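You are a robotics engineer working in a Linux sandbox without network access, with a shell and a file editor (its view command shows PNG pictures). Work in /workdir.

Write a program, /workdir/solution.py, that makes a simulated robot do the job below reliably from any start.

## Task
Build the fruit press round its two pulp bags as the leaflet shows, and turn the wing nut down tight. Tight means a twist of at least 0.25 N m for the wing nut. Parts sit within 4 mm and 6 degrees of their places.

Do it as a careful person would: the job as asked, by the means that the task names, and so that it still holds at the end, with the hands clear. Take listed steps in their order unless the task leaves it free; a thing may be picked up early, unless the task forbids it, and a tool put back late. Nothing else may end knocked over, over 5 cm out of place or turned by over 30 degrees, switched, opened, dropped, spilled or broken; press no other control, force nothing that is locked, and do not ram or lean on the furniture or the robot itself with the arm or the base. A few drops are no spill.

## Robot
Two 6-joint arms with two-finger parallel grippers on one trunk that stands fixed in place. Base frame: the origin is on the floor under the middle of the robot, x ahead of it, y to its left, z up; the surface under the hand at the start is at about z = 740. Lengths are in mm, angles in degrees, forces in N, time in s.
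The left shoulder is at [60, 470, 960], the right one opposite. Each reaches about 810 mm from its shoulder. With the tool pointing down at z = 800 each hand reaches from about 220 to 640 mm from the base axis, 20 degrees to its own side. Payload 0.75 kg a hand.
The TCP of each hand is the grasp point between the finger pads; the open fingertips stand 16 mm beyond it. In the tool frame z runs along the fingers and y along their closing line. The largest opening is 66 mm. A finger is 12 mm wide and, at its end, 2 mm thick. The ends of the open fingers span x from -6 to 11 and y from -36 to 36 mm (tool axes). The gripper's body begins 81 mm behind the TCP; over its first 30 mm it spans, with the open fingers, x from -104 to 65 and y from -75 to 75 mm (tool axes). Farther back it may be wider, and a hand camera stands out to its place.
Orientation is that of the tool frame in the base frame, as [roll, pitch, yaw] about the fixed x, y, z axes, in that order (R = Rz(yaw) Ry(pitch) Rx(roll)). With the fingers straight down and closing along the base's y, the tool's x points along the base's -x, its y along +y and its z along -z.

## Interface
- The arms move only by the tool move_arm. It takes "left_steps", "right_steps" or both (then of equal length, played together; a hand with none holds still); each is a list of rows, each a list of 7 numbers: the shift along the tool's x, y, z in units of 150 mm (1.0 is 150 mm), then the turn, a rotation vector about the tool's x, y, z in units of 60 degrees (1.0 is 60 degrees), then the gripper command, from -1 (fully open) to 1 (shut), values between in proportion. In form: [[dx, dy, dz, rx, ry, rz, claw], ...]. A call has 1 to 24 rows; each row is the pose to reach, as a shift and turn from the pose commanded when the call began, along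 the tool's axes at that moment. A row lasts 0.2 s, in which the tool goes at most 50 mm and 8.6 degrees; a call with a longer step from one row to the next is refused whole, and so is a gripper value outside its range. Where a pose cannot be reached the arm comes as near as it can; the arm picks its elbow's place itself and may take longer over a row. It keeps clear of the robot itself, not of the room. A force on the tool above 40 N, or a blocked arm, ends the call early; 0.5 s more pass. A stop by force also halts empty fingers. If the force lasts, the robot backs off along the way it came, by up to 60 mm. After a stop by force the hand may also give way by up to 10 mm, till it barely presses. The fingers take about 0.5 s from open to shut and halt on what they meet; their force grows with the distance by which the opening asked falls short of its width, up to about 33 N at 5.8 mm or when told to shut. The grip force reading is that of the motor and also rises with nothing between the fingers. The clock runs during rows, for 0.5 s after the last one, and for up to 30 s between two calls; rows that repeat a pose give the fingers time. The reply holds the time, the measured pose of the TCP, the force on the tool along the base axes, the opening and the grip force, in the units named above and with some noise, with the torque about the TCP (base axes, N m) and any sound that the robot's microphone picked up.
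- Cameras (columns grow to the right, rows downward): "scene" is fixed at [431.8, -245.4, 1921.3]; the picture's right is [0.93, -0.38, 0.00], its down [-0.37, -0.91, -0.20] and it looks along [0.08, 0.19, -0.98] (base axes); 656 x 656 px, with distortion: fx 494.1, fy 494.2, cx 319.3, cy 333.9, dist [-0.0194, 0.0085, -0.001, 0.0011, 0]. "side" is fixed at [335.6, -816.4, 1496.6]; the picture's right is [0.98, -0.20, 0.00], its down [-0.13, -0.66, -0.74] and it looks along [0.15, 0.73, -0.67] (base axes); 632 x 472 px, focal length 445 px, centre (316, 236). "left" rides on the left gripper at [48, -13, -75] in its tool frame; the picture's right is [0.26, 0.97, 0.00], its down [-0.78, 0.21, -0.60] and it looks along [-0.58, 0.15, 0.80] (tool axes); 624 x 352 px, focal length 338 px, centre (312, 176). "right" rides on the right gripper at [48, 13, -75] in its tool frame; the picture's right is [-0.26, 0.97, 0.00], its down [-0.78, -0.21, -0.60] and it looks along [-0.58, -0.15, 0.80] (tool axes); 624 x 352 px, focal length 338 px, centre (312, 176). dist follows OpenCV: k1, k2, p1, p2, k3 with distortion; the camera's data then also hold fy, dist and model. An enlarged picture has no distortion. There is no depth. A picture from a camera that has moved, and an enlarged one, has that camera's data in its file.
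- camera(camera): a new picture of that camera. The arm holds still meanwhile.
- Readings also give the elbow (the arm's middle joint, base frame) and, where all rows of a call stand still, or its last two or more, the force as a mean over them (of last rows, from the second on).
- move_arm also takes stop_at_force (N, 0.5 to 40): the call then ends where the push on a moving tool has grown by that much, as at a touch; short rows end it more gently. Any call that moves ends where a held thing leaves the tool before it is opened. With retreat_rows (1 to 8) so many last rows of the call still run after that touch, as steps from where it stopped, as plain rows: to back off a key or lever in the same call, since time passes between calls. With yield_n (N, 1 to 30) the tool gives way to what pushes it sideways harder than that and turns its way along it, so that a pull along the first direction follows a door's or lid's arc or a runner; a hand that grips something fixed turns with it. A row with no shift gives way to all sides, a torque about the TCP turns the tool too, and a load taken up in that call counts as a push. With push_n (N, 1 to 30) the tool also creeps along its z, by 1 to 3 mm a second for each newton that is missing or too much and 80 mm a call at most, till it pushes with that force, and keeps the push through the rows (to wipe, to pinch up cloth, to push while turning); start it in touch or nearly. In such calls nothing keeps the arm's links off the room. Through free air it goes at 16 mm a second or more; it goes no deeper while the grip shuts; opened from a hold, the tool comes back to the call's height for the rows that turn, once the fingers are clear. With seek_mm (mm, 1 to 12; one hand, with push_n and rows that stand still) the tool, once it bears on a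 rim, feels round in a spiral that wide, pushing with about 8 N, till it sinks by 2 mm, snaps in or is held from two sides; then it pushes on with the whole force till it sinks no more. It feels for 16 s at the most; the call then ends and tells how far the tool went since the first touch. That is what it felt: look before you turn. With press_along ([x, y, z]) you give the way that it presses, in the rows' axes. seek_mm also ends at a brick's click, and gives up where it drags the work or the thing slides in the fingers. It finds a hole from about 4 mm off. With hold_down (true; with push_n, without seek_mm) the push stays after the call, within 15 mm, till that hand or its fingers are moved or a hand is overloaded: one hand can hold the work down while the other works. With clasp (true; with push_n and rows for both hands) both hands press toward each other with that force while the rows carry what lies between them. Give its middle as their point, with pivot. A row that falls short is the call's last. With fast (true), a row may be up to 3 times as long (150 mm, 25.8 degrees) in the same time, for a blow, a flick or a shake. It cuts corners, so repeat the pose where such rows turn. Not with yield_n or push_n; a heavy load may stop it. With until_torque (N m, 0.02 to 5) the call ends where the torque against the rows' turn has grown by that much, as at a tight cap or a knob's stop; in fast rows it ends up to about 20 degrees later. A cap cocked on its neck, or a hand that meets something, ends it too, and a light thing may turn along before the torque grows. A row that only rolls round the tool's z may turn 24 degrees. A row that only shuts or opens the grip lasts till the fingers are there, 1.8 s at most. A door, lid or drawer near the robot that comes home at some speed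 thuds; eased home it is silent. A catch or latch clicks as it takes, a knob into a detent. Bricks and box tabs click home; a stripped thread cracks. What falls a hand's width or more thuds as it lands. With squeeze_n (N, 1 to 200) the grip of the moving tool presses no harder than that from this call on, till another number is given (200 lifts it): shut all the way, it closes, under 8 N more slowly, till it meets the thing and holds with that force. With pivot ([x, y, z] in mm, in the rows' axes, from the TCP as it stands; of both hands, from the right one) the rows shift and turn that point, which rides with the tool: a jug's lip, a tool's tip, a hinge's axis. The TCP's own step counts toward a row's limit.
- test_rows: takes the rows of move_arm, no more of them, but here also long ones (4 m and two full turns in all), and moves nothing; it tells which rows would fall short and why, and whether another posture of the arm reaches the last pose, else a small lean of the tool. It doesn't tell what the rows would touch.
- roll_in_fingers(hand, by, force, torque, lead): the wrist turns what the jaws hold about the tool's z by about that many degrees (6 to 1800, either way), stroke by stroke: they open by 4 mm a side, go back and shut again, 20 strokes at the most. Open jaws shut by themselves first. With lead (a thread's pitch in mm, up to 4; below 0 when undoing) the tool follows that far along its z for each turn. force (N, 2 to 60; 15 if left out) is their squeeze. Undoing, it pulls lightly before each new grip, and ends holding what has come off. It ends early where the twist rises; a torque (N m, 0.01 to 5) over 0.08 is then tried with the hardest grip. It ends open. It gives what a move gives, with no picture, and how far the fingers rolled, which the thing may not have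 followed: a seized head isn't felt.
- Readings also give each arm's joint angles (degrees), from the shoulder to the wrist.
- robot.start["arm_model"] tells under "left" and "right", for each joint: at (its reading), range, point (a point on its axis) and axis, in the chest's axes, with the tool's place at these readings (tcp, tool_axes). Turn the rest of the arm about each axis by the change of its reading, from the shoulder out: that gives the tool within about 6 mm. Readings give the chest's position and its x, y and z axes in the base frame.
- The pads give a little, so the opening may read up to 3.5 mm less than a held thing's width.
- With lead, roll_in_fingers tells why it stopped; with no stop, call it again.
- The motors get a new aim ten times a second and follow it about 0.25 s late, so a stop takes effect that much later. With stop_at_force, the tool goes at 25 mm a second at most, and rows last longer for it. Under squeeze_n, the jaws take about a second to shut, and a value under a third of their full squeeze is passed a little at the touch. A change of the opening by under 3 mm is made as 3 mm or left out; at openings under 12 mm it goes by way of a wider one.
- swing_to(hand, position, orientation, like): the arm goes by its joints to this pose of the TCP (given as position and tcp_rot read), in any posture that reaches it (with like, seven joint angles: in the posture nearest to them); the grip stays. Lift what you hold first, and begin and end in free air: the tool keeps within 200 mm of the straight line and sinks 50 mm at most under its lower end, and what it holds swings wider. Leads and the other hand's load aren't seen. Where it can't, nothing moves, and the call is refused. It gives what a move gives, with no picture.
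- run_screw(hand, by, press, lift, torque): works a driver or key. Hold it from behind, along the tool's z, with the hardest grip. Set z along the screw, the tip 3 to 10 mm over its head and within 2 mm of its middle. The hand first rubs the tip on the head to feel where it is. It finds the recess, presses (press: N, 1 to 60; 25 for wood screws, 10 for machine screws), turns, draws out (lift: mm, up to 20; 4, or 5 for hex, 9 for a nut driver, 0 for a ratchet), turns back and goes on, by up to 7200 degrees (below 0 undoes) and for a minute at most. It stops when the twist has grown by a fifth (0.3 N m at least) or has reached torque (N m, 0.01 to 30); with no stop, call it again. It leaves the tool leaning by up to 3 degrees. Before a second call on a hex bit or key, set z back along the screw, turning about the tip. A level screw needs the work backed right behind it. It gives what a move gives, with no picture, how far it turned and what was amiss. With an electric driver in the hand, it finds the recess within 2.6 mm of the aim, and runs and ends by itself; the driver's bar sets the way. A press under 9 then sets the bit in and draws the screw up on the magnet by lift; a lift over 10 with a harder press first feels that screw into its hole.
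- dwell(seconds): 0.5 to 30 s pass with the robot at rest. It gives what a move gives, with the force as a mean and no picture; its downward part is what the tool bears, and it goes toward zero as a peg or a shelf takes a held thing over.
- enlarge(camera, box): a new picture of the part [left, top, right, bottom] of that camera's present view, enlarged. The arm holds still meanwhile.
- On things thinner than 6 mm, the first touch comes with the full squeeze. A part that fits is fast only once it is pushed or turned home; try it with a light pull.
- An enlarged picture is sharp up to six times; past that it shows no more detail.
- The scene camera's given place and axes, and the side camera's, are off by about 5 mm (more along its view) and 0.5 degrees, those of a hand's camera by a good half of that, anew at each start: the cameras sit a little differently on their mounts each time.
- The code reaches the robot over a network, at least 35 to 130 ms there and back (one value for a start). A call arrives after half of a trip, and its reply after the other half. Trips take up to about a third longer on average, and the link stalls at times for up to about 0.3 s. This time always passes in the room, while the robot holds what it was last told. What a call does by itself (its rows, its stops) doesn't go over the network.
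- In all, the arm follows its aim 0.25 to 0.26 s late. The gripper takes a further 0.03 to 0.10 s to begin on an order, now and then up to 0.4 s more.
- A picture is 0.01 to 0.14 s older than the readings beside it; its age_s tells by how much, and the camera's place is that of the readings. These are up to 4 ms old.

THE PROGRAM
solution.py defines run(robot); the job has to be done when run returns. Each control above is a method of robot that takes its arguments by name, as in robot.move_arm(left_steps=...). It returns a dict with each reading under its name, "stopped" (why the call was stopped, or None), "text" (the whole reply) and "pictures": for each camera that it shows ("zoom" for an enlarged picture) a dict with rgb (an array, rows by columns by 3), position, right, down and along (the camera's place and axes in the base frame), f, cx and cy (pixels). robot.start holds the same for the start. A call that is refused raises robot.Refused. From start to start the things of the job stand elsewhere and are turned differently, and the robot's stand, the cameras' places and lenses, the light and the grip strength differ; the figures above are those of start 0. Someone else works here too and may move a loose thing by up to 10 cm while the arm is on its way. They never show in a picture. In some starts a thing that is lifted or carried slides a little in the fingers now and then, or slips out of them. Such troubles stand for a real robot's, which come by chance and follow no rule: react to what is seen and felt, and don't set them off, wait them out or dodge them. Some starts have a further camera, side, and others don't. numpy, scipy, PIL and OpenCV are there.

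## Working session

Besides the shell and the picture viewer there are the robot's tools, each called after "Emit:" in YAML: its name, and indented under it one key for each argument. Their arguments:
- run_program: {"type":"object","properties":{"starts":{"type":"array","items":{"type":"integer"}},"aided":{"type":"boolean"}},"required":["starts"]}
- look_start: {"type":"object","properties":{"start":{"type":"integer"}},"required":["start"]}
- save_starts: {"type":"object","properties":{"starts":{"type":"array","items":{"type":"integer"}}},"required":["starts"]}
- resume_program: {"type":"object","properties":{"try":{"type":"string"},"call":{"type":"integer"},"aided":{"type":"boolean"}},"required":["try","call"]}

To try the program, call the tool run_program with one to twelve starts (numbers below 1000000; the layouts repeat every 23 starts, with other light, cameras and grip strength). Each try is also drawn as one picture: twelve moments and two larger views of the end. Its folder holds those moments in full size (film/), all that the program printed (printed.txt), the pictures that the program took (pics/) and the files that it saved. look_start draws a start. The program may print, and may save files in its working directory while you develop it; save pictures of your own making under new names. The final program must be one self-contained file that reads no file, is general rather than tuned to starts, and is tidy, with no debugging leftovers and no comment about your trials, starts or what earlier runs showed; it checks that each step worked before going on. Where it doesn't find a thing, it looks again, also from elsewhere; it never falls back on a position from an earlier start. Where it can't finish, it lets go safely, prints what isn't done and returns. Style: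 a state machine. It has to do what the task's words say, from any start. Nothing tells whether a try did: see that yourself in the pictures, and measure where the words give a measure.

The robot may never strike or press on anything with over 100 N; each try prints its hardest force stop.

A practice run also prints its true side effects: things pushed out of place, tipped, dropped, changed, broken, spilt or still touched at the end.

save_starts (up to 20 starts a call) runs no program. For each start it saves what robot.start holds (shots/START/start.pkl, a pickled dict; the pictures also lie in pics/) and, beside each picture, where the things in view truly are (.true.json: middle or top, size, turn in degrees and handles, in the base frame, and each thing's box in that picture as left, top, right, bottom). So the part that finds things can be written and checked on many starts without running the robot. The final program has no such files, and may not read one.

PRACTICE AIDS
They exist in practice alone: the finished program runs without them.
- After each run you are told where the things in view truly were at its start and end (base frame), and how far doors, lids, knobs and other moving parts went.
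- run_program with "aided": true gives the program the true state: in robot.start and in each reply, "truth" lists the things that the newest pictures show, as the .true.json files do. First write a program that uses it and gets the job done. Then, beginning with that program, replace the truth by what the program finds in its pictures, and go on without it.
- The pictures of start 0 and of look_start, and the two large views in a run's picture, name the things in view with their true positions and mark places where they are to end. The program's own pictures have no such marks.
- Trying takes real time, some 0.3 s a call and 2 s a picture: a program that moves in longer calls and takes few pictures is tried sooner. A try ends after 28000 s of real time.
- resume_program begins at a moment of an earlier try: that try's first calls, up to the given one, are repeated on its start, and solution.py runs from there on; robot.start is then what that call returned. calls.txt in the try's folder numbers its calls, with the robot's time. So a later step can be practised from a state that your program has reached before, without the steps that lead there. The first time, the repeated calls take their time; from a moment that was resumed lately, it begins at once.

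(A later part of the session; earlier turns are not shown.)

```bash
cd /workdir; cat src/52_nudging.py; cat src/80_machine.py
```

```text
# ---------------------------------------------------------------- planning to move a part with the fingertips

FINGERTIP, HOVER = np.array([5.5, 0, 16]), 7.0
# Parts under this weight may be dragged along the bench by their top, and passed to and fro.
LIGHT = 0.06
# Standing a bag up: how far the fingertips have drawn and sunk, and how hard they draw and press down.
TIPPING = np.array([(0, 2, 0, 8), (7, 2, 2, 8), (28, 2, 2, 8), (35, 2, 0, 8), (70, 2, 0, 8), (84, -8, 0, 0)])
TIPPING_TOUCH = -11 * Z


class Nudge(Taking):
    """How the fingertips move a part without holding it. They come to it like in a Taking, go on by the
    shift touch, make a level stroke, and bring it from the pose start to the pose outcome.
    final: it can be taken there."""

    def __init__(self, arm, part, tool, opening, q, score, touch, stroke, outcome):
        super().__init__(arm, part, inv(part.pose) @ tool, None, opening, 0.0, q, score)
        self.touch, self.stroke, self.start, self.outcome, self.final = touch, stroke, part.pose, outcome, False
        self.tips = outcome[2, :3] @ part.pose[2, :3] < 0.7


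class Contact:
    """The best tool poses in which an arm's fingertips can hover over a spot on a part."""

    def __init__(self, arm, part, spot, normal, opening, obstacles):
        self.arm, self.part, self.opening, self.obstacles = arm, part, opening, obstacles
        self.touch = -(HOVER + 5 * (normal[2] < 0.5) + opening / 5) * normal
        azimuths = [azimuth(-normal)] if opening else azimuth(part.middle - arm.shoulder) + np.arange(-100, 101, 20)
        aims = (turn(Z, azimuths)[:, None, None] @ turn(Y, np.arange(114, 181, 11))[:, None]
                @ turn(Z, [0, 180] + [90, -90] * (not opening))).reshape(-1, 4, 4)
        tools = shift(spot - self.touch) @ aims @ shift(-FINGERTIP)
        scores = appraise(arm, tools[:, None], opening, obstacles + part.solids)[0]
        self.tools = tools[ranked(scores + np.abs(aims[:, 2, 0]) - 2 * aims[:, :3, 2] @ normal, 36)[::1 if opening else 2]]

    def nudges(self, stroke, outcome):
        """The best Nudge, if any, that makes a stroke from here."""
        paths = shift(self.touch + np.outer((0, 0.3, 0.65, 1), stroke)) @ self.tools[:, None]
        scores, q = appraise(self.arm, paths, self.opening, self.obstacles)
        return [Nudge(self.arm, self.part, self.tools[i], self.opening, q[i], scores[i], self.touch, stroke, outcome)
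                for i in ranked(scores - 0.07 * np.arange(len(paths)), 1)]


def flats(part):
    """Spots on a part, with their normals, that are wide enough for a fingertip."""
    spots, normals = apply(part.pose, part.kind.points), part.kind.normals @ part.pose[:3, :3].T
    around = 7 * unit(np.cross(normals[:, None], np.vstack([np.eye(3), -np.eye(3)])))
    wide = part.solids.distance((spots - 3 * normals)[:, None] + around * (np.abs(around[..., 2:]) < 5.5), 1).max(1) < 0
    return spots[wide], normals[wide]


def handholds(part):
    """Spots far apart to push a part by its side, or to drag a light one by its top, each with its normal
    and the fingers' opening. A fallen bag is pushed by an end; spread fingers keep it from swerving."""
    if fallen(part):
        across, axis = unit(part.pose[:3, 1] * [1, 1, 0]), part.pose[:3, 2]
        return [(part.middle + 43 * end + aside * across, end, opening) for end in (axis, -axis)
                for aside, opening in ((0, 36.0), (0, 0.0), (25, 0.0), (-25, 0.0))]
    spots, normals = flats(part)
    tops, sides, holds = (normals[:, 2] > 0.65) & (part.kind.weight < LIGHT), np.abs(normals[:, 2] + 0.08) < 0.57, []
    inside = part.solids.distance((spots - 4 * normals)[:, None] + np.outer(np.arange(-30, 31), Z), 1) < 0
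    lowest, height = inside.argmax(1) - 30, inside.sum(1)
    spots[:, 2] += sides * (lowest + np.minimum(height / 2, 15) - 4 * normals[:, 2])
    sides &= (lowest > -30) & (GROUND.distance(spots) > 3)
    for some, count in ((np.nonzero(tops)[0], 5), (np.nonzero(sides)[0], 12)):
        chosen = list(some[:1])
        while len(chosen) < min(count, len(some)):
            marks = spots + 15 * normals
            chosen.append(some[np.linalg.norm(marks[some, None] - marks[chosen], axis=2).min(1).argmax()])
        holds += [(spots[i], normals[i], 0.0) for i in chosen]
    return holds


def unhindered(part, poses, obstacles):
    """Whether a part can go through the poses (last stack axis) without running into the obstacles."""
    sunk = np.minimum(obstacles.distance(apply(part.pose, part.kind.dots), 0), 0)
    return (obstacles.distance(apply(poses, part.kind.dots), 0) - sunk).min((-1, -2)) > -1.5


def slidings(part, spot, normal, opening, obstacles, steps=8):
    """The strokes from a spot that slide a part along the bench, and not off it, each with its outcome.
    A part swerves when one fingertip pushes it by its side."""
    on_top = normal[2] > 0.5
    ways = AROUND if on_top else heading(azimuth(-normal) + np.array([0, 17, -17, 33, -33][:3 if opening else 5]))
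    strokes = np.vstack([length * ways for length in (20, 40, 65, 95, 125)])
    gyration = 0.72 * ((part.points - part.middle)[:, :2] ** 2).sum(1).max()
    poses = [part.pose + np.zeros((len(strokes), 1, 1))]
    for step in range(steps):
        contact = spot + strokes * step / steps
        lever = (contact - poses[-1][:, :3, 3]) * [1, 1, 0]
        spin = (not on_top and not opening) * np.cross(lever, strokes / steps)[:, 2] / (gyration + (lever ** 2).sum(1))
        poses.append(shift(contact + strokes / steps) @ turn(Z, np.degrees(spin)) @ shift(-contact) @ poses[-1])
    x, y = poses[-1][:, :2, 3].T
    free = (x > np.clip(part.middle[0] - 21, -244, -200)) & (x < 260) & (np.abs(y) < 540)
    poses = np.stack(poses[1:], 1)
    free &= unhindered(part, poses, obstacles) & unhindered(part, pose(part.pose[:3, :3], poses[..., :3, 3]), GROUND)
    if not on_top:
        free &= angle_between(-poses[:, -1, :3, :3] @ (normal @ part.pose[:3, :3]), strokes) < 50
    elif apply(part.pose, part.kind.corners)[:, 2].min() > MAT - 5:
        # Pressed beyond the mat's edge, a part on the mat tips.
        free &= np.maximum(MAT_COLUMN.distance(spot + strokes), MAT_COLUMN.distance(spot)) < -7
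    return [(stroke, T if obstacles.distance(apply(T, part.kind.dots) - 6 * Z, 1).min() < 0 else settled(part.kind, T))
            for stroke, T in zip(strokes[free], poses[free, -1])]


def tippings(part, obstacles):
    """The ways to stand a fallen bag on an end: the fingertips press on it near that end and draw it over.
    For each end: tool paths with their merits, the stroke and the outcome. The mat's edge may be under
    the bag's side when it stands, but should not lie across its way."""
    askew, pitches, rolls = np.array(list(itertools.product((0, 18, -18, 36, -36), (58, 51, 44), (0, 180, 90, -90)))).T
    for way in np.outer((1, -1), part.pose[:3, 2])[:2 * fallen(part)]:
        ahead, up = unit(way * [1, 1, 0]), unit(Z - way[2] * way)
        hinge, spot = part.middle + 40 * way - 19.5 * up, part.middle + 22 * way + 19.5 * up
        poses = shift(hinge) @ turn(np.cross(Z, ahead), np.linspace(0, angle_between(way, -Z), 7)) @ shift(-hinge) @ part.pose
        outside = MAT_COLUMN.distance(apply(poses[-1], part.kind.corners))
        clear = max(outside.min(), -outside.max())
        if unhindered(part, shift(4 * Z) @ poses[1:], obstacles.grown(3)):
            tools = shift(spot) @ pointing(azimuth(ahead) + askew, pitches, rolls) @ shift(-FINGERTIP)
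            crossing = np.ptp(MAT_COLUMN.distance(poses[-1, :3, 3] + np.outer((0, 1), ahead))) ** 2
            merits = (crossing * (min(clear - 25, 0) / 4 - 8 * (clear < 2))
                      - np.abs(pitches - 57) / 10 - np.abs(askew) / 12 - (rolls % 180 == 0))
            stops = np.vstack([-TIPPING_TOUCH, TIPPING[[0, 4, 5], :2] @ [ahead, -Z]])
            yield shift(stops) @ tools[:, None], merits, TIPPING[-1, 0] * ahead, poses[-1]


def promise(shoulders, tools, openings, obstacles):
    """A score for tool poses that falls off smoothly where they are cramped or out of reach."""
    wrists = tools[..., None, :3, 3] - HAND * tools[..., None, :3, 2]
    stretch = np.linalg.norm(wrists - shoulders, axis=-1).min(-1)
    return hand_room(tools, openings, obstacles) / 2 - np.maximum(stretch - 540, 0) / 7


def prospect(shoulders, part, obstacles):
    """How handily a part would lie, to be taken or stood up."""
    if fallen(part):
        return max(((promise(shoulders, paths[::4], 0.0, obstacles).min(1) + merits[::4]).max()
                    for paths, merits, *_ in tippings(part, obstacles)), default=-40)
    grasps = Grasps.of(part.kind)
    tools = part.pose @ grasps.poses
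    twin, index = np.nonzero((tools[..., 2, 2] < -0.4) & (np.abs(tools[..., 2, 1]) < 0.6) & (tools[..., 2, 0] > -0.1))
    some = slice(0, None, len(index) // 100 + 1)
    scores = promise(shoulders, tools[twin, index][some], grasps.widths[index][some] + 2 * STAND_OFF, obstacles)
    return (np.sort(np.append(scores + grasps.merits[index][some], [-40] * 5))[-5:].mean()
            + obstacles.distance(part.points, 40).mean() / 6 - 10 * pinned(part, obstacles))


def staleness(part, touch, stroke, outcome, past):
    """What speaks against a nudge: that it leads to where the part lies or has lain,
    or that one of the past Nudges was like it and left the part here."""
    def alike(A, B):
        return np.exp(-(twist(inv(A) @ B @ part.kind.twins) ** 2).sum(1).min() / 400)

    return 4 * alike(part.pose, outcome) + sum(
        6 * alike(old.start, outcome)
        + 4 * alike(old.start, part.pose) * (angle_between(old.touch, touch) < 30) * (1 + (angle_between(old.stroke, stroke) < 40))
        for old in past)


def nudging_options(arms, part, obstacles, past):
    """The ways to nudge a part, each as its worth, its outcome, and a function that gives the Nudges for it."""
    shoulders, prospects = np.array([arm.shoulder for arm in arms]), {}
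    arms = [arm for arm, shoulder in zip(arms, shoulders) if np.linalg.norm(part.middle - shoulder) < 830]

    def tips(arm, paths, merits, stroke, outcome):
        scores, q = appraise(arm, paths, 0.0, obstacles)
        return [Nudge(arm, part, paths[i, 0], 0.0, q[i], scores[i] + merits[i] - merits.max(), TIPPING_TOUCH, stroke, outcome)
                for i in ranked(scores + merits, 6)[::2]]

    for (paths, merits, *move), arm in itertools.product(tippings(part, obstacles), arms):
        yield 9 + merits.max() - staleness(part, -Z, *move, past), move[1], functools.partial(tips, arm, paths, merits, *move)
    for hold in handholds(part):
        contacts = [contact for contact in (Contact(arm, part, *hold, obstacles) for arm in arms) if len(contact.tools)]
        for stroke, outcome in slidings(part, *hold, obstacles) if contacts else ():
            change = twist(shift(-part.middle) @ outcome @ inv(part.pose) @ shift(part.middle))
            key = tuple((change / 6).round())
            if key not in prospects:
                prospects[key] = (prospect(shoulders, Part(part.kind, outcome), obstacles)
                                  - np.linalg.norm(change * [1, 1, 1, 0, 0, 1.5]) / 50)
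            doubt = 2 * (hold[1][2] > 0.5) + (not hold[2]) + staleness(part, -hold[1], stroke, outcome, past)
            yield from ((prospects[key] - doubt, outcome, functools.partial(contact.nudges, stroke, outcome)) for contact in contacts)


def best_nudges(arms, parts, surroundings, failures, past, count):
    """Some possible Nudges with outcomes of all sorts, the best first."""
    options, found = [option for part in parts for option in nudging_options(arms, part, surroundings(part), past)], []
    for worth, outcome, nudges in sorted(options, key=lambda option: -option[0]):
        if len(found) < count and sum(gone(outcome, other.outcome) < 25 for other in found) < 2:
            for nudge in nudges():
                nudge.score += worth - 7 * likeness(nudge.tool, failures)
                found += [nudge] * nudge.find_way(surroundings(nudge.part))
    return sorted(found, key=lambda nudge: -nudge.score)


def plan_nudging(arms, parts, job, values, surroundings, failures, past):
    """The best Nudge after which one of the parts can be taken, else the one that lets a good one follow;
    None if there is none."""
    def after(nudge):
        return arms, [Part(job.kind, nudge.outcome)], lambda _: surroundings(nudge.part)

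    def outlook(nudge):
        following = [nudge] if nudge.tips else best_nudges(*after(nudge), [], [*past, nudge], 4)
        return nudge.score / 2 + max((then.score for then in following), default=-60)

    nudges = best_nudges(arms, parts, surroundings, failures, past, 30)
    for nudge in nudges[:12]:
        _, moved, others = after(nudge)
        nudge.final = nudge.score > 7 if nudge.tips else bool(plan_picking(arms, moved, job, values, others, [], SQUARE))
        if nudge.final:
            return nudge
    return max(nudges, key=outlook, default=None)


def plan_adjusting(arms, part, goal, obstacles):
    """The best Nudge that drags a part in the press by its top to a goal close by; None if there is none.
    From its trailing end, a tall part is least likely to tip."""
    spots, normals = flats(part)
    nudges, way = [], unit((goal[:3, 3] - part.middle) * [1, 1, 0])
    for spot in spots[normals[:, 2] > 0.9]:
        stroke = (apply(goal @ inv(part.pose), spot[None])[0] - spot) * [1, 1, 0]
        outcome = shift(stroke) @ part.pose
        left = np.linalg.norm(apply(outcome - goal, part.kind.corners)[:, :2], axis=1).max()
        for nudge in (nudge for arm in arms for nudge in Contact(arm, part, spot, Z, 0.0, obstacles).nudges(stroke, outcome)):
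            nudge.score -= 2 * left + (spot - part.middle) @ way / 8
            nudges.append(nudge)
    return next((nudge for nudge in sorted(nudges, key=lambda nudge: -nudge.score)[:10] if nudge.find_way(obstacles)), None)


# ---------------------------------------------------------------- the state machine

class State(enum.Enum):
    (START, SURVEY, CHOOSE, NUDGE, PICK, EXAMINE, CARRY, HAND_OVER, PUT, LAY_DOWN, CHECK, ADJUST, CRANK, TIGHTEN,
     RECOVER, FINISH, END) = range(17)


class Builder:
    """Works through the leaflet. Each state is a method that returns the next state."""
    # How many setbacks it takes for one part, and in all, before it gives up.
    PATIENCE, ENDURANCE = 15, 60

    def __init__(self, robot):
        self.cell, self.jobs, self.tight = Cell(robot), list(LEAFLET), False
        self.plan = self.values = self.placed = self.sought = self.troubled = None
        self.surveys = self.passes = self.adjustments = self.twists = 0
        self.mishaps = self.misses = self.setbacks = self.all_setbacks = 0
        self.failures, self.nudges, self.flaws = [], [], []

    @property
    def job(self):
        return self.jobs[0].at(self.cell.press)

    @property
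    def holder(self):
        return next((arm for arm in self.cell.arms if arm.load), None)

    def run(self, state=State.START):
        while state is not State.END:
            try:
                state = getattr(self, state.name.lower())()
            except (Trouble, self.cell.robot.Refused, ArithmeticError, LookupError, ValueError, cv2.error) as trouble:
                print(f"{state.name}: {trouble}")
                self.troubled, state = state, self.set_back(State.RECOVER)

    def set_back(self, state):
        """Counts a setback; gives the state, or FINISH if there have been too many."""
        self.setbacks, self.all_setbacks = self.setbacks + 1, self.all_setbacks + 1
        return state if self.setbacks < self.PATIENCE and self.all_setbacks < self.ENDURANCE else State.FINISH

    def start(self):
        self.cell.find_press()
        return State.SURVEY

    def survey(self):
        """Looks round the part with which something went otherwise than planned; if it is not there, all over the bench."""
        sought, self.sought = self.sought, None
        self.surveys += 1
        self.cell.survey(30 * heading(137 * self.surveys) * (self.surveys > 1), sought)
        return State.SURVEY if sought and self.cell.lacks(sought.kind) else State.CHOOSE

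    def rate_grasps(self):
        self.values = {arm: self.job.values(arm, self.cell.obstacles()) for arm in self.cell.arms}

    def plan_for(self, parts):
        """A Taking of one of the parts; a Nudge instead if there is none, or only a doubtful one."""
        task = self.cell.arms, parts, self.job, self.values, self.cell.obstacles, self.failures
        taking, stuck = plan_taking(*task), self.misses % 3 == 2
        doubtful = taking and taking.leaning and self.job.kind.weight < LIGHT and len(self.nudges) % 4 < 3
        nudge = plan_nudging(*task, self.nudges) if not taking or stuck or doubtful else None
        return nudge if nudge and (not taking or stuck or nudge.final or taking.score < 3) else taking

    def choose(self):
        """Plans to take a part for the next place, or to move one so that it can be taken.
        One that lies on the press goes first; if it is stuck in the place itself, it has to stay."""
        cell, job = self.cell, self.job
        parts = [part for part in cell.loose if part.kind is job.kind]
        if not parts:
            raise Trouble(f"no {job.kind.name} is in view")
        self.rate_grasps()
        on_press = [part for part in parts if np.hypot(*part.middle[:2]) < 100 and part.middle[2] > 800]
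        for some in filter(None, (on_press, parts)):
            self.plan = self.plan_for(some)
            if self.plan:
                return State.NUDGE if isinstance(self.plan, Nudge) else State.PICK
            for part in on_press:
                if np.linalg.norm(part.middle - job.middle) < 15:
                    cell.loose.remove(part)
                    self.flaws.append(f"set a {part.kind.name} right")
                    return self.build_in(part)
        raise Trouble(f"no {job.kind.name} can be taken")

    def attempt(self, skill):
        """Carries out the plan for a loose part; if that fails, the part has to be found anew."""
        part, tool = self.plan.part, self.plan.tool
        self.sought = part
        try:
            return skill(self.cell, self.plan)
        except Trouble:
            self.failures.append(tool)
            self.misses, part.quality = self.misses + 1, 0.0
            raise

    def nudge(self):
        self.nudges.append(self.plan)
        self.attempt(nudge_part)
        self.misses = 0
        return self.set_back(State.SURVEY)

    def pick(self):
        self.passes = self.mishaps = self.adjustments = 0
        return State.CARRY if self.attempt(pick) else State.EXAMINE

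    def examine(self):
        """Finds out how the load sits now. The hoop would swivel if it were held out sideways."""
        arm = self.holder
        if arm.load.kind is not HOOP:
            examine(self.cell, arm)
        elif not look_in_hand(self.cell, arm) or abs(arm.opening - HOOP_WALL) > 2.2:
            return State.LAY_DOWN
        return State.CARRY

    def carry(self):
        """Plans to put the load in its place, else to pass it to the other hand, else to lay it down."""
        arm, other, obstacles = self.holder, self.cell.other(self.holder), self.cell.obstacles()
        self.placed = self.sought = None
        if self.mishaps >= 3:
            return State.LAY_DOWN
        hold = arm, arm.load, arm.width
        putting, passing = plan_putting(*hold, self.job, obstacles), None
        poor = not self.passes and putting and putting.score < self.values[other].max() - PASSING - 2
        if poor or (not putting and self.passes < 4):
            passing = plan_passing(*hold, other, self.values[other], obstacles)
        if not putting and not passing and self.passes < 3 and arm.load.kind.weight < LIGHT:
            passing = plan_lending(*hold, other, self.values[arm], obstacles)
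        self.plan = passing or putting
        return State.HAND_OVER if passing else State.PUT if putting else State.LAY_DOWN

    def hand_over(self):
        as_planned = hand_over(self.cell, self.holder, *self.plan)
        self.passes += 1
        return State.CARRY if as_planned else State.EXAMINE

    def put(self):
        self.cell.travel(self.holder, self.plan.way_in.q[-1], self.plan.sweep)
        self.placed = Part(self.job.kind, self.plan.goal)
        put(self.cell, self.holder, self.job, self.plan, self.placed)
        return State.CHECK

    def lay_down(self):
        self.sought = lay_down(self.cell, self.holder)
        return self.set_back(State.SURVEY)

    def check(self):
        """Measures the part that was just put; it may need shifting, or taking out again."""
        cell, seen = self.cell, inspect(self.cell, self.placed)
        level, height = misfit(seen, self.placed.pose)
        if seen.quality > CLEAR_FIT and seen.kind in SHIFTABLE and WELL < level < 3 and height < 1 and self.adjustments < 3:
            self.plan = plan_adjusting(cell.arms, seen, self.placed.pose, cell.obstacles())
            if self.plan:
                return State.ADJUST
        self.placed = None
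        if seen.quality < CLEAR_FIT:
            raise Trouble(f"the {seen.kind.name} is not in its place")
        if max(level, height) < 1:
            return self.build_in(seen)
        print(f"CHECK: the {seen.kind.name} does not sit right")
        cell.loose.append(seen)
        return self.set_back(State.CHOOSE)

    def adjust(self):
        self.adjustments += 1
        self.cell.loose.append(self.plan.part)
        try:
            adjust(self.cell, self.plan, self.placed.pose)
        finally:
            self.cell.loose.remove(self.plan.part)
        return State.CHECK

    def build_in(self, part):
        self.cell.built.append(part)
        self.jobs.pop(0)
        self.setbacks, self.misses, self.nudges = 0, 0, []
        return State.CHOOSE if self.jobs else State.CRANK

    def crank(self):
        if thread_left(self.cell) > STROKE:
            crank_nut(self.cell)
        return State.TIGHTEN

    def tighten(self):
        """The nut is tight when, at the end of its thread, it holds out against jaws that bear on its wings."""
        turned, went, resisted = twist_nut(self.cell)
        self.twists += 1
        self.tight = turned - went > ON_WINGS + (0 if resisted else 10) and thread_left(self.cell) < 1
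        if self.tight:
            return State.FINISH
        return State.CRANK if went > 8 and self.twists < 40 else self.set_back(State.CRANK)

    def recover(self):
        """Frees the hands, and finds out what they hold."""
        cell = self.cell
        self.mishaps += 1
        reply = cell.robot.dwell(seconds=0.5)
        for arm in cell.arms:
            arm.read(reply)
            if arm.opening < 4:
                arm.hold(None)
        for arm in sorted(cell.arms, key=lambda arm: arm.load is not None):
            other = cell.other(arm)
            near = other.solids() + bodies(filter(None, (other.load and other.held, not self.holder and self.placed)))
            if not arm.load and arm.claw == 1 and arm.opening > 4:
                arm.set_jaws(arm.opening + 2 * STAND_OFF)
            if arm.room(arm.q, cell.obstacles() + GROUND + near) < 15:
                back_off(cell, arm, [Z] if arm.load else backward(arm.tool), near)
        if self.holder:
            return State.CARRY if self.troubled is State.EXAMINE else State.EXAMINE
        if not self.jobs:
            self.jobs, self.placed = LEAFLET[-1:], cell.built.pop()
        if self.setbacks % 4 == 3:
            self.sought = None
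        return State.START if cell.scene is None else State.CHECK if self.placed else State.SURVEY

    def finish(self):
        """Lets go, clears the hands, and tells what is left to do."""
        steps = [functools.partial(lay_down, self.cell, self.holder)] * (self.holder is not None)
        for step in steps + [functools.partial(self.cell.park, arm) for arm in self.cell.arms]:
            try:
                step()
            except (Trouble, self.cell.robot.Refused) as trouble:
                print(f"FINISH: {trouble}")
        left = self.flaws + [f"fit the {job.kind.name}" for job in self.jobs] + ["tighten the wing nut"] * (not self.tight)
        print("Not done: " + ", ".join(left) if left else "The press is built and the wing nut is tight.")
        return State.END


def run(robot):
    Builder(robot).run()
```

```bash
cd /workdir; cat src/45_arm.py
```

```text
# ---------------------------------------------------------------- driving an arm

def read_pose(reply, hand):
    return pose(Rotation.from_euler("xyz", reply[f"{hand}_tcp_rot"], degrees=True).as_matrix(), reply[f"{hand}_position"])


class Slack:
    """How far the soft joints come to rest from their aim: they sag under weight and stick within a band.

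    A Kalman filter for each joint follows an offset and the width of that band.
    """
    SAG = np.array([0, 0.135, 0.11, 0.2, 0.1, 0.2])
    SOFTNESS = np.degrees(1 / np.array([65, 120, 150, 20, 60, 15]))
    NOISE = np.array([0.07, 0.14, 0.22, 0.14, 0.2, 0.25])
    DRIFT = np.array([0.0003, 0.002, 0.002, 0.001, 0.001, 0.001])

    def __init__(self, hand):
        self.hand, self.weight = hand, 0.0
        self.state = np.column_stack([np.zeros(6), [0.12, 0.85, 0.35, 0.33, 0.33, 0.2]])
        self.covariance = np.array([spread([sigma, sigma]) for sigma in self.NOISE])

    def carry(self, weight):
        self.covariance[:, 0, 0] += (self.SOFTNESS * [0, 2, 1, 0.3, 0.5, 0.1] * (weight - self.weight)) ** 2
        self.weight = weight

    def forget(self):
        self.covariance[:, 0, 0] += (3 * self.NOISE) ** 2

    def ways(self, change):
        return np.clip(change / self.NOISE, -1, 1)

    def lag(self, q, change):
        """Reading minus aim, at the end of a change of the joints."""
        own = gravity(self.hand, q)
        sag = self.SAG * own + self.SOFTNESS * (gravity(self.hand, q, self.weight) - own)
        return sag + self.state[:, 0] - self.state[:, 1] * self.ways(change)

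    def strain(self, q, force):
        """How far beyond the readings q the joints have to aim to exert a force (base frame)."""
        return self.SOFTNESS * np.degrees((force[..., None, :] @ jacobian(self.hand, q)[..., :3, :])[..., 0, :]) / 1000

    def learn(self, aim, q, change, travel):
        self.covariance[:, 0, 0] += np.minimum(self.DRIFT * travel, self.NOISE) ** 2 + (0.25 * self.NOISE) ** 2
        row = np.column_stack([np.ones(6), -self.ways(change)])
        gain = (self.covariance @ row[..., None])[..., 0]
        variance = (gain * row).sum(1) + self.NOISE ** 2
        moved = np.abs(change) > self.NOISE
        self.state += gain * (moved * (q - aim - self.lag(q, change)) / variance)[:, None]
        self.covariance -= gain[:, :, None] * gain[:, None] * (moved / variance)[:, None, None]


class Arm:
    """One arm with its gripper and camera. What it holds is load, a Part whose pose is in the tool frame."""

    def __init__(self, robot, hand):
        self.robot, self.hand = robot, hand
        self.aim = read_pose(robot.start, hand)
        self.calibration = Calibration(hand, inv(self.aim) @ camera_pose(robot.start["pictures"][hand]))
        self.slack, self.claw, self.load, self.width, self.push = Slack(hand), -1.0, None, 0.0, 0 * Z
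        self.sample = View.of(robot.start["pictures"][hand], np.eye(4))
        self.read(robot.start)

    def read(self, reply):
        rough = np.delete(reply[f"{self.hand}_joint angles"], 2)
        self.q = joints_near(self.hand, rough, read_pose(reply, self.hand))
        self.opening, self.bears = reply[f"{self.hand}_opening"], reply[f"{self.hand}_contact_force"][2] > 16

    @property
    def tool(self):
        return self.calibration.tool(self.q)

    @property
    def shoulder(self):
        return self.calibration.frames(self.q)[0][:3, 3]

    @property
    def parked(self):
        return np.abs(joints_near(self.hand, self.q, self.aim) - PARKED).max() < 5

    @property
    def held(self):
        """The load where it is in the world."""
        return Part(self.load.kind, self.tool @ self.load.pose)

    def hold(self, load):
        self.load = load
        self.slack.carry(load.kind.weight if load else 0.0)

    def solids(self, q=None, opening=None):
        """The arm's bodies, without its load."""
        frames = self.calibration.frames(self.q if q is None else q)
        hand = finger_solids(self.opening if opening is None else opening) + HAND_SOLID
        return hand.at(frames[6]) + FOREARM_SOLID.at(frames[2]) + UPPER_ARM_SOLID.at(frames[1])

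    def room(self, q, obstacles, most=30.0):
        """How far the hand, its load and the forearm are from the obstacles at the readings q."""
        frames = self.calibration.frames(q)
        points = [hand_points(frames[6], self.opening), apply(frames[2], FOREARM_BALLS[:, :3])]
        radii = [HAND_BALLS[:, 3], FOREARM_BALLS[:, 3]]
        if self.load:
            points.append(apply(frames[6] @ self.load.pose, self.load.kind.dots))
            radii.append(np.zeros(len(self.load.kind.dots)))
        return obstacles.gap(np.concatenate(points, -2), np.concatenate(radii), most).min(-1)

    def joints(self, T, near):
        """The readings for a tool pose, in the wrist posture of the readings near."""
        both = self.calibration.joints(T)
        apart = np.nan_to_num(np.abs(both - near).max(-1), nan=np.inf)
        if apart.min() > 90:
            raise OutOfReach(f"a pose is out of the {self.hand} arm's reach")
        return both[apart.argmin()]

    def follow(self, tools, near):
        """The readings for a row of tool poses, beginning near the readings given."""
        return list(itertools.accumulate(tools, lambda q, T: self.joints(T, q), initial=near))[1:]

    def swing(self, *stops):
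        """Goes through the readings stops by the joints. Tool poses alone would not bend the wrist over to its other side."""
        aims = [joints_near(self.hand, self.q, self.aim)]
        for before, q in zip([self.q, *stops], stops):
            aim, last = q - self.slack.lag(q, q - before), aims[-1]
            if last[4] * aim[4] < 0:
                parts = (last[4] - np.sign(last[4]) * np.array([14, -14])) / (last[4] - aim[4])
                near, far = last + np.outer(parts.clip(0, 1), aim - last)
                self.play(forward(self.hand, np.vstack([aims, self.leg(last, near)])[1:]))
                if not self.aim_joints(far):
                    self.play(forward(self.hand, self.leg(near, far)))
                aims = [far]
            aims += [*self.leg(aims[-1], aim), aim]
        self.play(forward(self.hand, np.array(aims[1:])))
        if (np.abs(self.q - stops[-1]) > [25, 12, 12, 12, 12, 25]).any():
            self.aim_afresh(self.q)
            raise Trouble(f"the {self.hand} arm did not get where it was sent")

    def leg(self, start, end):
        """Joint angles from start to end, in steps that a row can make; an outstretched arm goes more slowly."""
        q = np.linspace(start, end, 41)
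        way = forward(self.hand, q)
        shifts, turns = np.linalg.norm(twist(inv(way[:-1]) @ way[1:]).reshape(-1, 2, 3), axis=2).T
        rows = np.maximum(shifts / np.interp(q[1:, 2], (40, 70), (18, 46)), turns / 8).clip(np.abs(q[1] - q[0]).max() / 12)
        rows = np.append(0, rows.cumsum())
        parts = np.interp(np.linspace(0, rows[-1], int(rows[-1]) + 2)[1:], rows, np.linspace(0, 1, 41))
        return start + np.outer(parts, end - start)

    def aim_joints(self, q):
        """Aims the joints at q outright, whereas rows tell only changes of the tool's pose; False if it is refused."""
        T = forward(self.hand, q)
        try:
            reply = self.robot.swing_to(hand=self.hand, position=T[:3, 3].tolist(), like=np.insert(q, 2, 0).tolist(),
                                        orientation=Rotation.from_matrix(T[:3, :3]).as_euler("xyz", degrees=True).tolist())
        except self.robot.Refused:
            return False
        self.conclude(reply, T)
        return True

    def aim_afresh(self, q):
        """Makes sure that the robot aims where it is thought to, with the arm at the readings q."""
        self.slack.forget()
        self.aim_joints(q - self.slack.SAG * gravity(self.hand, q))

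    def conclude(self, reply, aim):
        """Takes in the reply to a move; after a stop the arm aims at where it is."""
        self.read(reply)
        self.aim = forward(self.hand, self.q) if reply["stopped"] else aim
        if reply["stopped"]:
            raise Stopped(f"the {self.hand} arm stopped: {reply['stopped']}")

    def play(self, aims, **options):
        """Sends the tool through aims (base frame), one for each row."""
        rows = int(max(np.linalg.norm(twist(inv(self.aim) @ aims[0]).reshape(2, 3), axis=1) / [48, 8.3])) + 1
        aims = np.vstack([between(self.aim, aims[0], np.arange(1, rows + 1) / rows), aims[1:]])
        for some in np.split(aims, range(24, len(aims), 24)):
            steps = np.c_[twist(inv(self.aim) @ some) / [150, 150, 150, 60, 60, 60], np.full(len(some), self.claw)]
            self.conclude(self.robot.move_arm(**{f"{self.hand}_steps": steps.tolist()}, **options), some[-1])

    def glide(self, *tools, pace=14.0, spin=4.0, free=True, forces=None, **options):
        """Moves the tool on straight lines through world poses, by up to pace mm and spin degrees a row.
        Free: it touches nothing. forces: what it is to exert at each of the poses."""
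        path, changes, pushes, here = [self.q], [], [self.push], self.tool
        for T, force in zip(tools, np.broadcast_to(0.0 if forces is None else forces, (len(tools), 3))):
            step, first = twist(inv(here) @ T), len(path) - 1
            count = int((np.linalg.norm([step[:3], step[3:], force - pushes[-1]], axis=1) / [pace, spin, 2.5]).max()) + 1
            pushes += list(np.linspace(pushes[-1], force, count + 1)[1:])
            for stop in between(here, T, np.arange(1, count + 1) / count):
                path.append(self.joints(stop, path[-1]))
                changes.append(path[-1] - path[max(first, len(path) - 1 - int(20 / pace + 1))])
            here = T
        q = np.array(path[1:])
        aims = q - self.slack.lag(q, np.array(changes)) + self.slack.strain(q, pushes[1:] @ self.calibration.base[:3, :3])
        self.push = 0 * Z
        self.play(forward(self.hand, np.vstack([aims, aims[-1]])), **options)
        self.push = pushes[-1]
        if free and forces is None:
            if np.linalg.norm(self.miss(here, PAD)) > 20:
                self.play(forward(self.hand, aims[::-1]))
                raise Trouble(f"the {self.hand} arm has run into something")
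            self.slack.learn(aims[-1], self.q, changes[-1], np.abs(path[-1] - path[0]).sum())

    def miss(self, T, point):
        """Where a point (tool frame) is, from where it would be with the tool at T."""
        return (self.tool - T)[:3] @ np.append(point, 1)

    def settle(self, T, point, tolerance, tries=4, height=0.4):
        """Aims at T again until a point (tool frame) is near enough; height tells how much its height counts."""
        for _ in range(tries):
            if np.linalg.norm(self.miss(T, point) * [1, 1, height]) < tolerance or self.bears:
                break
            self.glide(T)

    def lower(self, T, point):
        """Lowers the tool to T, pushing a little where it stays high; tells whether a point (tool frame) got there."""
        push = 0.0
        for _ in range(3):
            self.glide(shift(-push * Z) @ T, pace=7, free=False)
            miss = self.miss(T, point)
            if not 2.5 < miss[2] < 9:
                break
            push += min(miss[2], 5)
        return miss[2] < 3.5 and np.hypot(*miss[:2]) < 7

    def set_jaws(self, opening):
        claw, aims = float(np.clip(1 - 2 * opening / FULL_OPENING, -1, 1)), np.array([self.aim] * 2)
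        if claw != self.claw or abs(opening - self.opening) > 3:
            self.claw = claw
            try:
                self.play(aims, squeeze_n=200)
            except Stopped:
                self.play(aims)

    def sight(self, tool, opening, part, cover):
        """How many stretches of a part's edges the camera would see with the tool at a pose."""
        self.sample.T, self.sample.cover = tool @ self.calibration.mount, finger_solids(opening).grown(2).at(tool)
        return self.sample.shown(part.edges, cover + part.core).sum()

    def picture(self, cover=Solids()):
        """A view from the hand's camera, placed by the calibration."""
        picture = self.robot.camera(camera=self.hand)["pictures"][self.hand]
        self.q = joints_near(self.hand, self.q, camera_pose(picture) @ inv(self.calibration.given_mount))
        view = View.of(picture, np.eye(4))
        view.q, view.opening, view.others = self.q, self.opening, cover
        return self.place(view)

    def place(self, view):
        """Gives one of this arm's views the pose that the calibration expects."""
        view.T, view.doubt = self.calibration.expect(view.q)
        view.cover = finger_solids(view.opening).grown(2).at(self.calibration.tool(view.q)) + view.others
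        return view

    def calibrate(self, view, built, cover=Solids()):
        """Learns from the fixed things in one of this arm's views; tells whether it showed them clearly."""
        fit = locate_camera(self.place(view), built, cover)
        if fit:
            self.calibration.learn(view.q, view.T, fit.information)
            view.cover = finger_solids(view.opening).grown(2).at(view.T @ inv(self.calibration.mount)) + view.others
        return fit is not None
```

```bash
cd /workdir; ls runs | tail -5; W=170 ./st 27 134 | head -120
```

```text
027_start130
027_start132
027_start133
027_start134
027_start137
6s c3 SURVEY sleeve 
79s c58 PICK sleeve[-165 -155 792] right w19 pad[-0 0 31] dir[0.0,0.0,-1.0] q[43 24 102 7 55 -60] then left score 9.2 skew 0
118s c70 HAND_OVER sleeve[-185 -53 920] left w19 pad[0 0 -31] dir[0.57,-0.36,-0.74] q[71 28 90 137 -37 30] then None score 1.9 skew 0
143s c89 PUT [0 0 858] drop 3 q[53 30 87 43 -38 -35] score 1.3
174s c114 PICK stave[0 189 812] left w10 pad[0 8 52] dir[0.0,-0.76,-0.64] q[17 37 86 64 55 -109] then None score 20.3 skew 0
255s c150 STOPPED row 7 (left hand): the held thing left the tool
256s c151 PRINT PICK: the stave does not come up: the left arm stopped: stopped in row 7 (left hand): the held thing left the tool
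257s c152 SURVEY stave 
288s c178 PICK stave[5 187 822] left w10 pad[-0 -8 52] dir[-0.0,-0.66,-0.75] q[17 35 84 52 56 78] then None score 20.5 skew 0
317s c189 STOPPED row 6 (left hand): the held thing left the tool
318s c190 PRINT PICK: the stave does not come up: the left arm stopped: stopped in row 6 (left hand): the held thing left the tool
319s c191 SURVEY stave 
350s c216 NUDGE side stave[-143 370 757] left tip[-73 351 757] dir[0.42,0.34,-0.84] stroke[-51 40 0] to[-196 391 757] score 11.4
391s c230 SURVEY stave 
416s c255 PICK stave[-36 212 812] left w10 pad[0 0 52] dir[0.73,0.25,-0.64] q[51 29 103 -64 50 -65] then None score 17.1 skew 0
447s c266 PUT [55 18 852] drop 2 q[34 48 50 -143 -48 -55] score 4.5
451s c267 REFUSED swing_to it found no way there; nothing moved
478s c294 PICK stave[9 185 813] left w10 pad[0 0 52] dir[0.08,-0.4,-0.91] q[25 34 80 -153 -55 -79] then right score 18.4 skew 0
497s c306 STOPPED row 8 (left hand): the force on the tool passed its limit at 40 N (the readings are from after the stop)
498s c307 PRINT PICK: the stave does not come up: the left arm stopped: stopped in row 8 (left hand): the force on the tool passed its limit at 40 N (the readings are fro
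500s c309 SURVEY stave 
541s c337 PICK stave[-7 185 822] left w30 pad[0 0 52] dir[0.57,-0.05,-0.82] q[40 25 97 -34 33 68] then right score 18.1 skew 0
568s c347 STOPPED row 3 (left hand): the held thing left the tool
569s c348 PRINT PICK: the stave does not come up: the left arm stopped: stopped in row 3 (left hand): the held thing left the tool
570s c349 SURVEY stave 
602s c375 NUDGE side stave[-204 406 757] left tip[-200 376 755] dir[0.05,0.37,-0.93] stroke[-12 38 0] to[-216 445 753] score 12.2
645s c391 SURVEY stave 
672s c416 PICK stave[-4 186 813] left w30 pad[-0 -0 25] dir[0.56,-0.02,-0.83] q[41 30 95 -37 32 72] then right score 18.1 skew 0
706s c426 STOPPED row 6 (left hand): the force on the tool passed its limit at 40 N (the readings are from after the stop)
707s c427 PRINT PICK: the stave does not come up: the left arm stopped: stopped in row 6 (left hand): the force on the tool passed its limit at 40 N (the readings are fro
709s c429 SURVEY stave 
737s c454 PICK stave[-198 454 753] left w30 pad[0 0 -55] dir[-0.05,-0.06,-1.0] q[1 21 126 9 34 5] then None score 12.3 skew 0
766s c465 PUT [54 -13 852] drop 16 q[53 48 68 72 -36 -58] score -1.4
770s c466 REFUSED swing_to it found no way there; nothing moved
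794s c489 PICK stave[68 329 813] left w10 pad[-0 0 42] dir[-0.02,-0.6,-0.8] q[3 44 68 42 70 -103] then None score 17.0 skew 0
808s c497 PRINT PICK: the stave is not where it was
812s c499 SURVEY stave 
842s c525 PICK stave[-117 229 811] left w10 pad[0 0 52] dir[0.35,0.5,-0.79] q[53 29 94 -34 73 124] then None score 17.0 skew 0
863s c530 PRINT PICK: the stave is not where it was
866s c532 SURVEY stave 
893s c557 NUDGE side stave[1 441 800] left tip[9 426 756] dir[-0.03,0.37,-0.93] stroke[-1 20 0] to[-0 457 800] score 11.3
932s c570 SURVEY stave 
958s c595 SURVEY stave 
1033s c650 PICK stave[59 222 813] left w10 pad[0 0 52] dir[1.0,-0.01,-0.04] q[41 43 107 -131 64 160] then None score 15.7 skew 0
1067s c655 STOPPED row 3 (left hand): the force on the tool passed its limit at 40 N (the readings are from after the stop)
1067s c655 PRINT PICK: the left arm stopped: stopped in row 3 (left hand): the force on the tool passed its limit at 40 N (the readings are from after the stop); the comm
1068s c656 SURVEY stave 
1077s c669 PRINT SURVEY: the scene camera does not show the press clearly
1083s c673 SURVEY stave 
1151s c728 PICK stave[-1 188 822] left w10 pad[0 0 52] dir[0.01,-0.98,-0.18] q[11 46 88 94 74 -136] then None score 22.9 skew 0
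1176s c738 STOPPED row 3 (left hand): the held thing left the tool
1177s c739 PRINT PICK: the stave does not come up: the left arm stopped: stopped in row 3 (left hand): the held thing left the tool
1178s c740 SURVEY stave 
1205s c765 NUDGE side stave[99 406 757] left tip[96 375 757] dir[0.12,0.15,-0.98] stroke[7 39 0] to[107 445 753] score 11.9
1245s c780 SURVEY stave 
1275s c806 PICK stave[2 189 823] left w10 pad[0 -0 0] dir[-0.02,-0.64,-0.77] q[19 42 80 51 54 -99] then None score 22.4 skew 0
1310s c823 STOPPED row 9 (left hand): the force on the tool passed its limit at 40 N (the readings are from after the stop)
1311s c824 PRINT PICK: the stave does not come up: the left arm stopped: stopped in row 9 (left hand): the force on the tool passed its limit at 40 N (the readings are fr
1314s c826 SURVEY stave 
1340s c851 PICK stave[5 187 812] left w10 pad[0 0 42] dir[-0.01,-0.99,-0.16] q[10 51 85 94 76 -136] then None score 22.5 skew 0
1390s c862 STOPPED row 4 (left hand): the held thing left the tool
1391s c863 PRINT PICK: the stave does not come up: the left arm stopped: stopped in row 4 (left hand): the held thing left the tool
1392s c864 SURVEY stave 
1399s c876 PRINT SURVEY: the scene camera does not show the press clearly
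1405s c880 SURVEY stave 
1472s c935 NUDGE side stave[96 452 753] left tip[137 444 753] dir[0.36,0.12,-0.93] stroke[-29 28 0] to[69 470 752] score 11.7
1518s c947 SURVEY stave 
1547s c973 PICK stave[0 188 812] left w10 pad[0 -9 -22] dir[0.0,-0.51,-0.86] q[21 46 75 40 53 -94] then None score 20.8 skew 0
1575s c987 STOPPED row 8 (left hand): the force on the tool passed its limit at 40 N (the readings are from after the stop)
1576s c988 PRINT PICK: the stave does not come up: the left arm stopped: stopped in row 8 (left hand): the force on the tool passed its limit at 40 N (the readings are fr
1579s c990 SURVEY stave 
1610s c1015 PICK stave[42 328 785] left w30 pad[0 0 52] dir[0.23,-0.29,-0.93] q[6 37 90 28 39 -90] then left score 6.1 skew 0
1654s c1027 HAND_OVER stave[-185 -59 920] right w30 pad[0 -0 -55] dir[0.29,0.91,0.3] q[32 31 131 152 95 -137] then None score -2.7 skew 0
1659s c1031 PRINT HAND_OVER: the stave has moved in the hand
1661s c1032 EXAMINE stave 
1668s c1039 EXAMINED moved [-3.4 1 2.1 -1.8 0.8 0 ] pad [11.2 -0.8 53.5]
1668s c1039 HAND_OVER stave[-185 -59 920] right w30 pad[0 -0 -55] dir[-0.19,0.97,-0.15] q[24 35 102 103 74 -44] then None score -2.7 skew 
1692s c1057 PUT [40 46 852] drop 16 q[38 45 77 160 27 -158] score -7.1
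1718s c1081 PICK stave[74 462 754] left w30 pad[0 0 52] dir[0.33,0.41,-0.85] q[18 44 88 138 -46 97] then right score 11.9 skew 0
1726s c1084 STOPPED swing_to stopped (left hand): the arm was blocked (hand on something outside)
1726s c1084 PRINT PICK: the left arm stopped: stopped (left hand): the arm was blocked (hand on something outside)
1727s c1085 SURVEY stave 
1760s c1113 PICK stave[74 462 752] left w30 pad[0 0 52] dir[0.18,0.15,-0.97] q[10 44 81 -11 45 67] then right score 12.1 skew 0
1776s c1124 HAND_OVER stave[-140 11 920] right w10 pad[0 -0 -52] dir[-0.31,0.95,-0.07] q[25 48 79 100 81 -29] then None score 4.8 skew 0
1780s c1125 STOPPED row 12 (left hand): the held thing left the tool
1780s c1125 PRINT HAND_OVER: the left arm stopped: stopped in row 12 (left hand): the held thing left the tool
1781s c1126 SURVEY stave 
1849s c1182 PICK stave[-7 188 811] left w10 pad[0 0 52] dir[0.25,-0.32,-0.91] q[30 30 87 17 40 -75] then right score 17.1 skew 0
1897s c1195 STOPPED row 7 (left hand): the held thing left the tool
1898s c1196 PRINT PICK: the stave does not come up: the left arm stopped: stopped in row 7 (left hand): the held thing left the tool
1899s c1197 SURVEY stave 
1968s c1253 NUDGE side stave[-203 131 758] left tip[-247 96 760] dir[-0.33,-0.19,-0.93] stroke[-18 36 0] to[-217 148 757] score 11.4
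2017s c1266 SURVEY stave 
2045s c1291 PICK stave[-58 132 757] left w30 pad[3 -0 52] dir[0.01,-0.05,-1.0] q[43 43 81 6 52 -136] then right score 16.5 skew 0
2086s c1303 HAND_OVER stave[-185 11 920] right w10 pad[0 -0 -52] dir[-0.31,0.89,-0.33] q[30 35 88 87 70 -37] then None score 4.8 skew 0
2106s c1320 PUT [39 -49 852] drop 2 q[37 36 67 -2 37 11] score 4.8
2130s c1344 PICK stave[-76 220 812] left w10 pad[0 0 52] dir[0.15,-0.59,-0.79] q[21 22 106 -126 -43 88] then None score 17.0 skew 0
2144s c1352 PRINT PICK: the stave is not where it was
2148s c1354 SURVEY stave 
2187s c1382 PICK stave[6 188 827] left w10 pad[0 0 25] dir[-0.0,-0.87,-0.5] q[13 46 79 73 63 63] then None score 22.2 skew 0
2224s c1394 STOPPED row 7 (left hand): the held thing left the tool
2224s c1395 PRINT PICK: the stave does not come up: the left arm stopped: stopped in row 7 (left hand): the held thing left the tool
2226s c1396 SURVEY stave 
2232s c1408 PRINT SURVEY: the scene camera does not show the press clearly
2238s c1412 SURVEY stave 
2301s c1467 NUDGE side stave[-106 393 758] left tip[-36 372 759] dir[0.01,0.37,-0.93] stroke[-65 7 0] to[-168 408 757] score 11.3
2351s c1481 SURVEY stave 
2376s c1506 PICK stave[28 184 811] left w10 pad[0 0 25] dir[0.05,-0.8,-0.59] q[14 49 72 67 59 60] then None score 23.1 skew 0
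```

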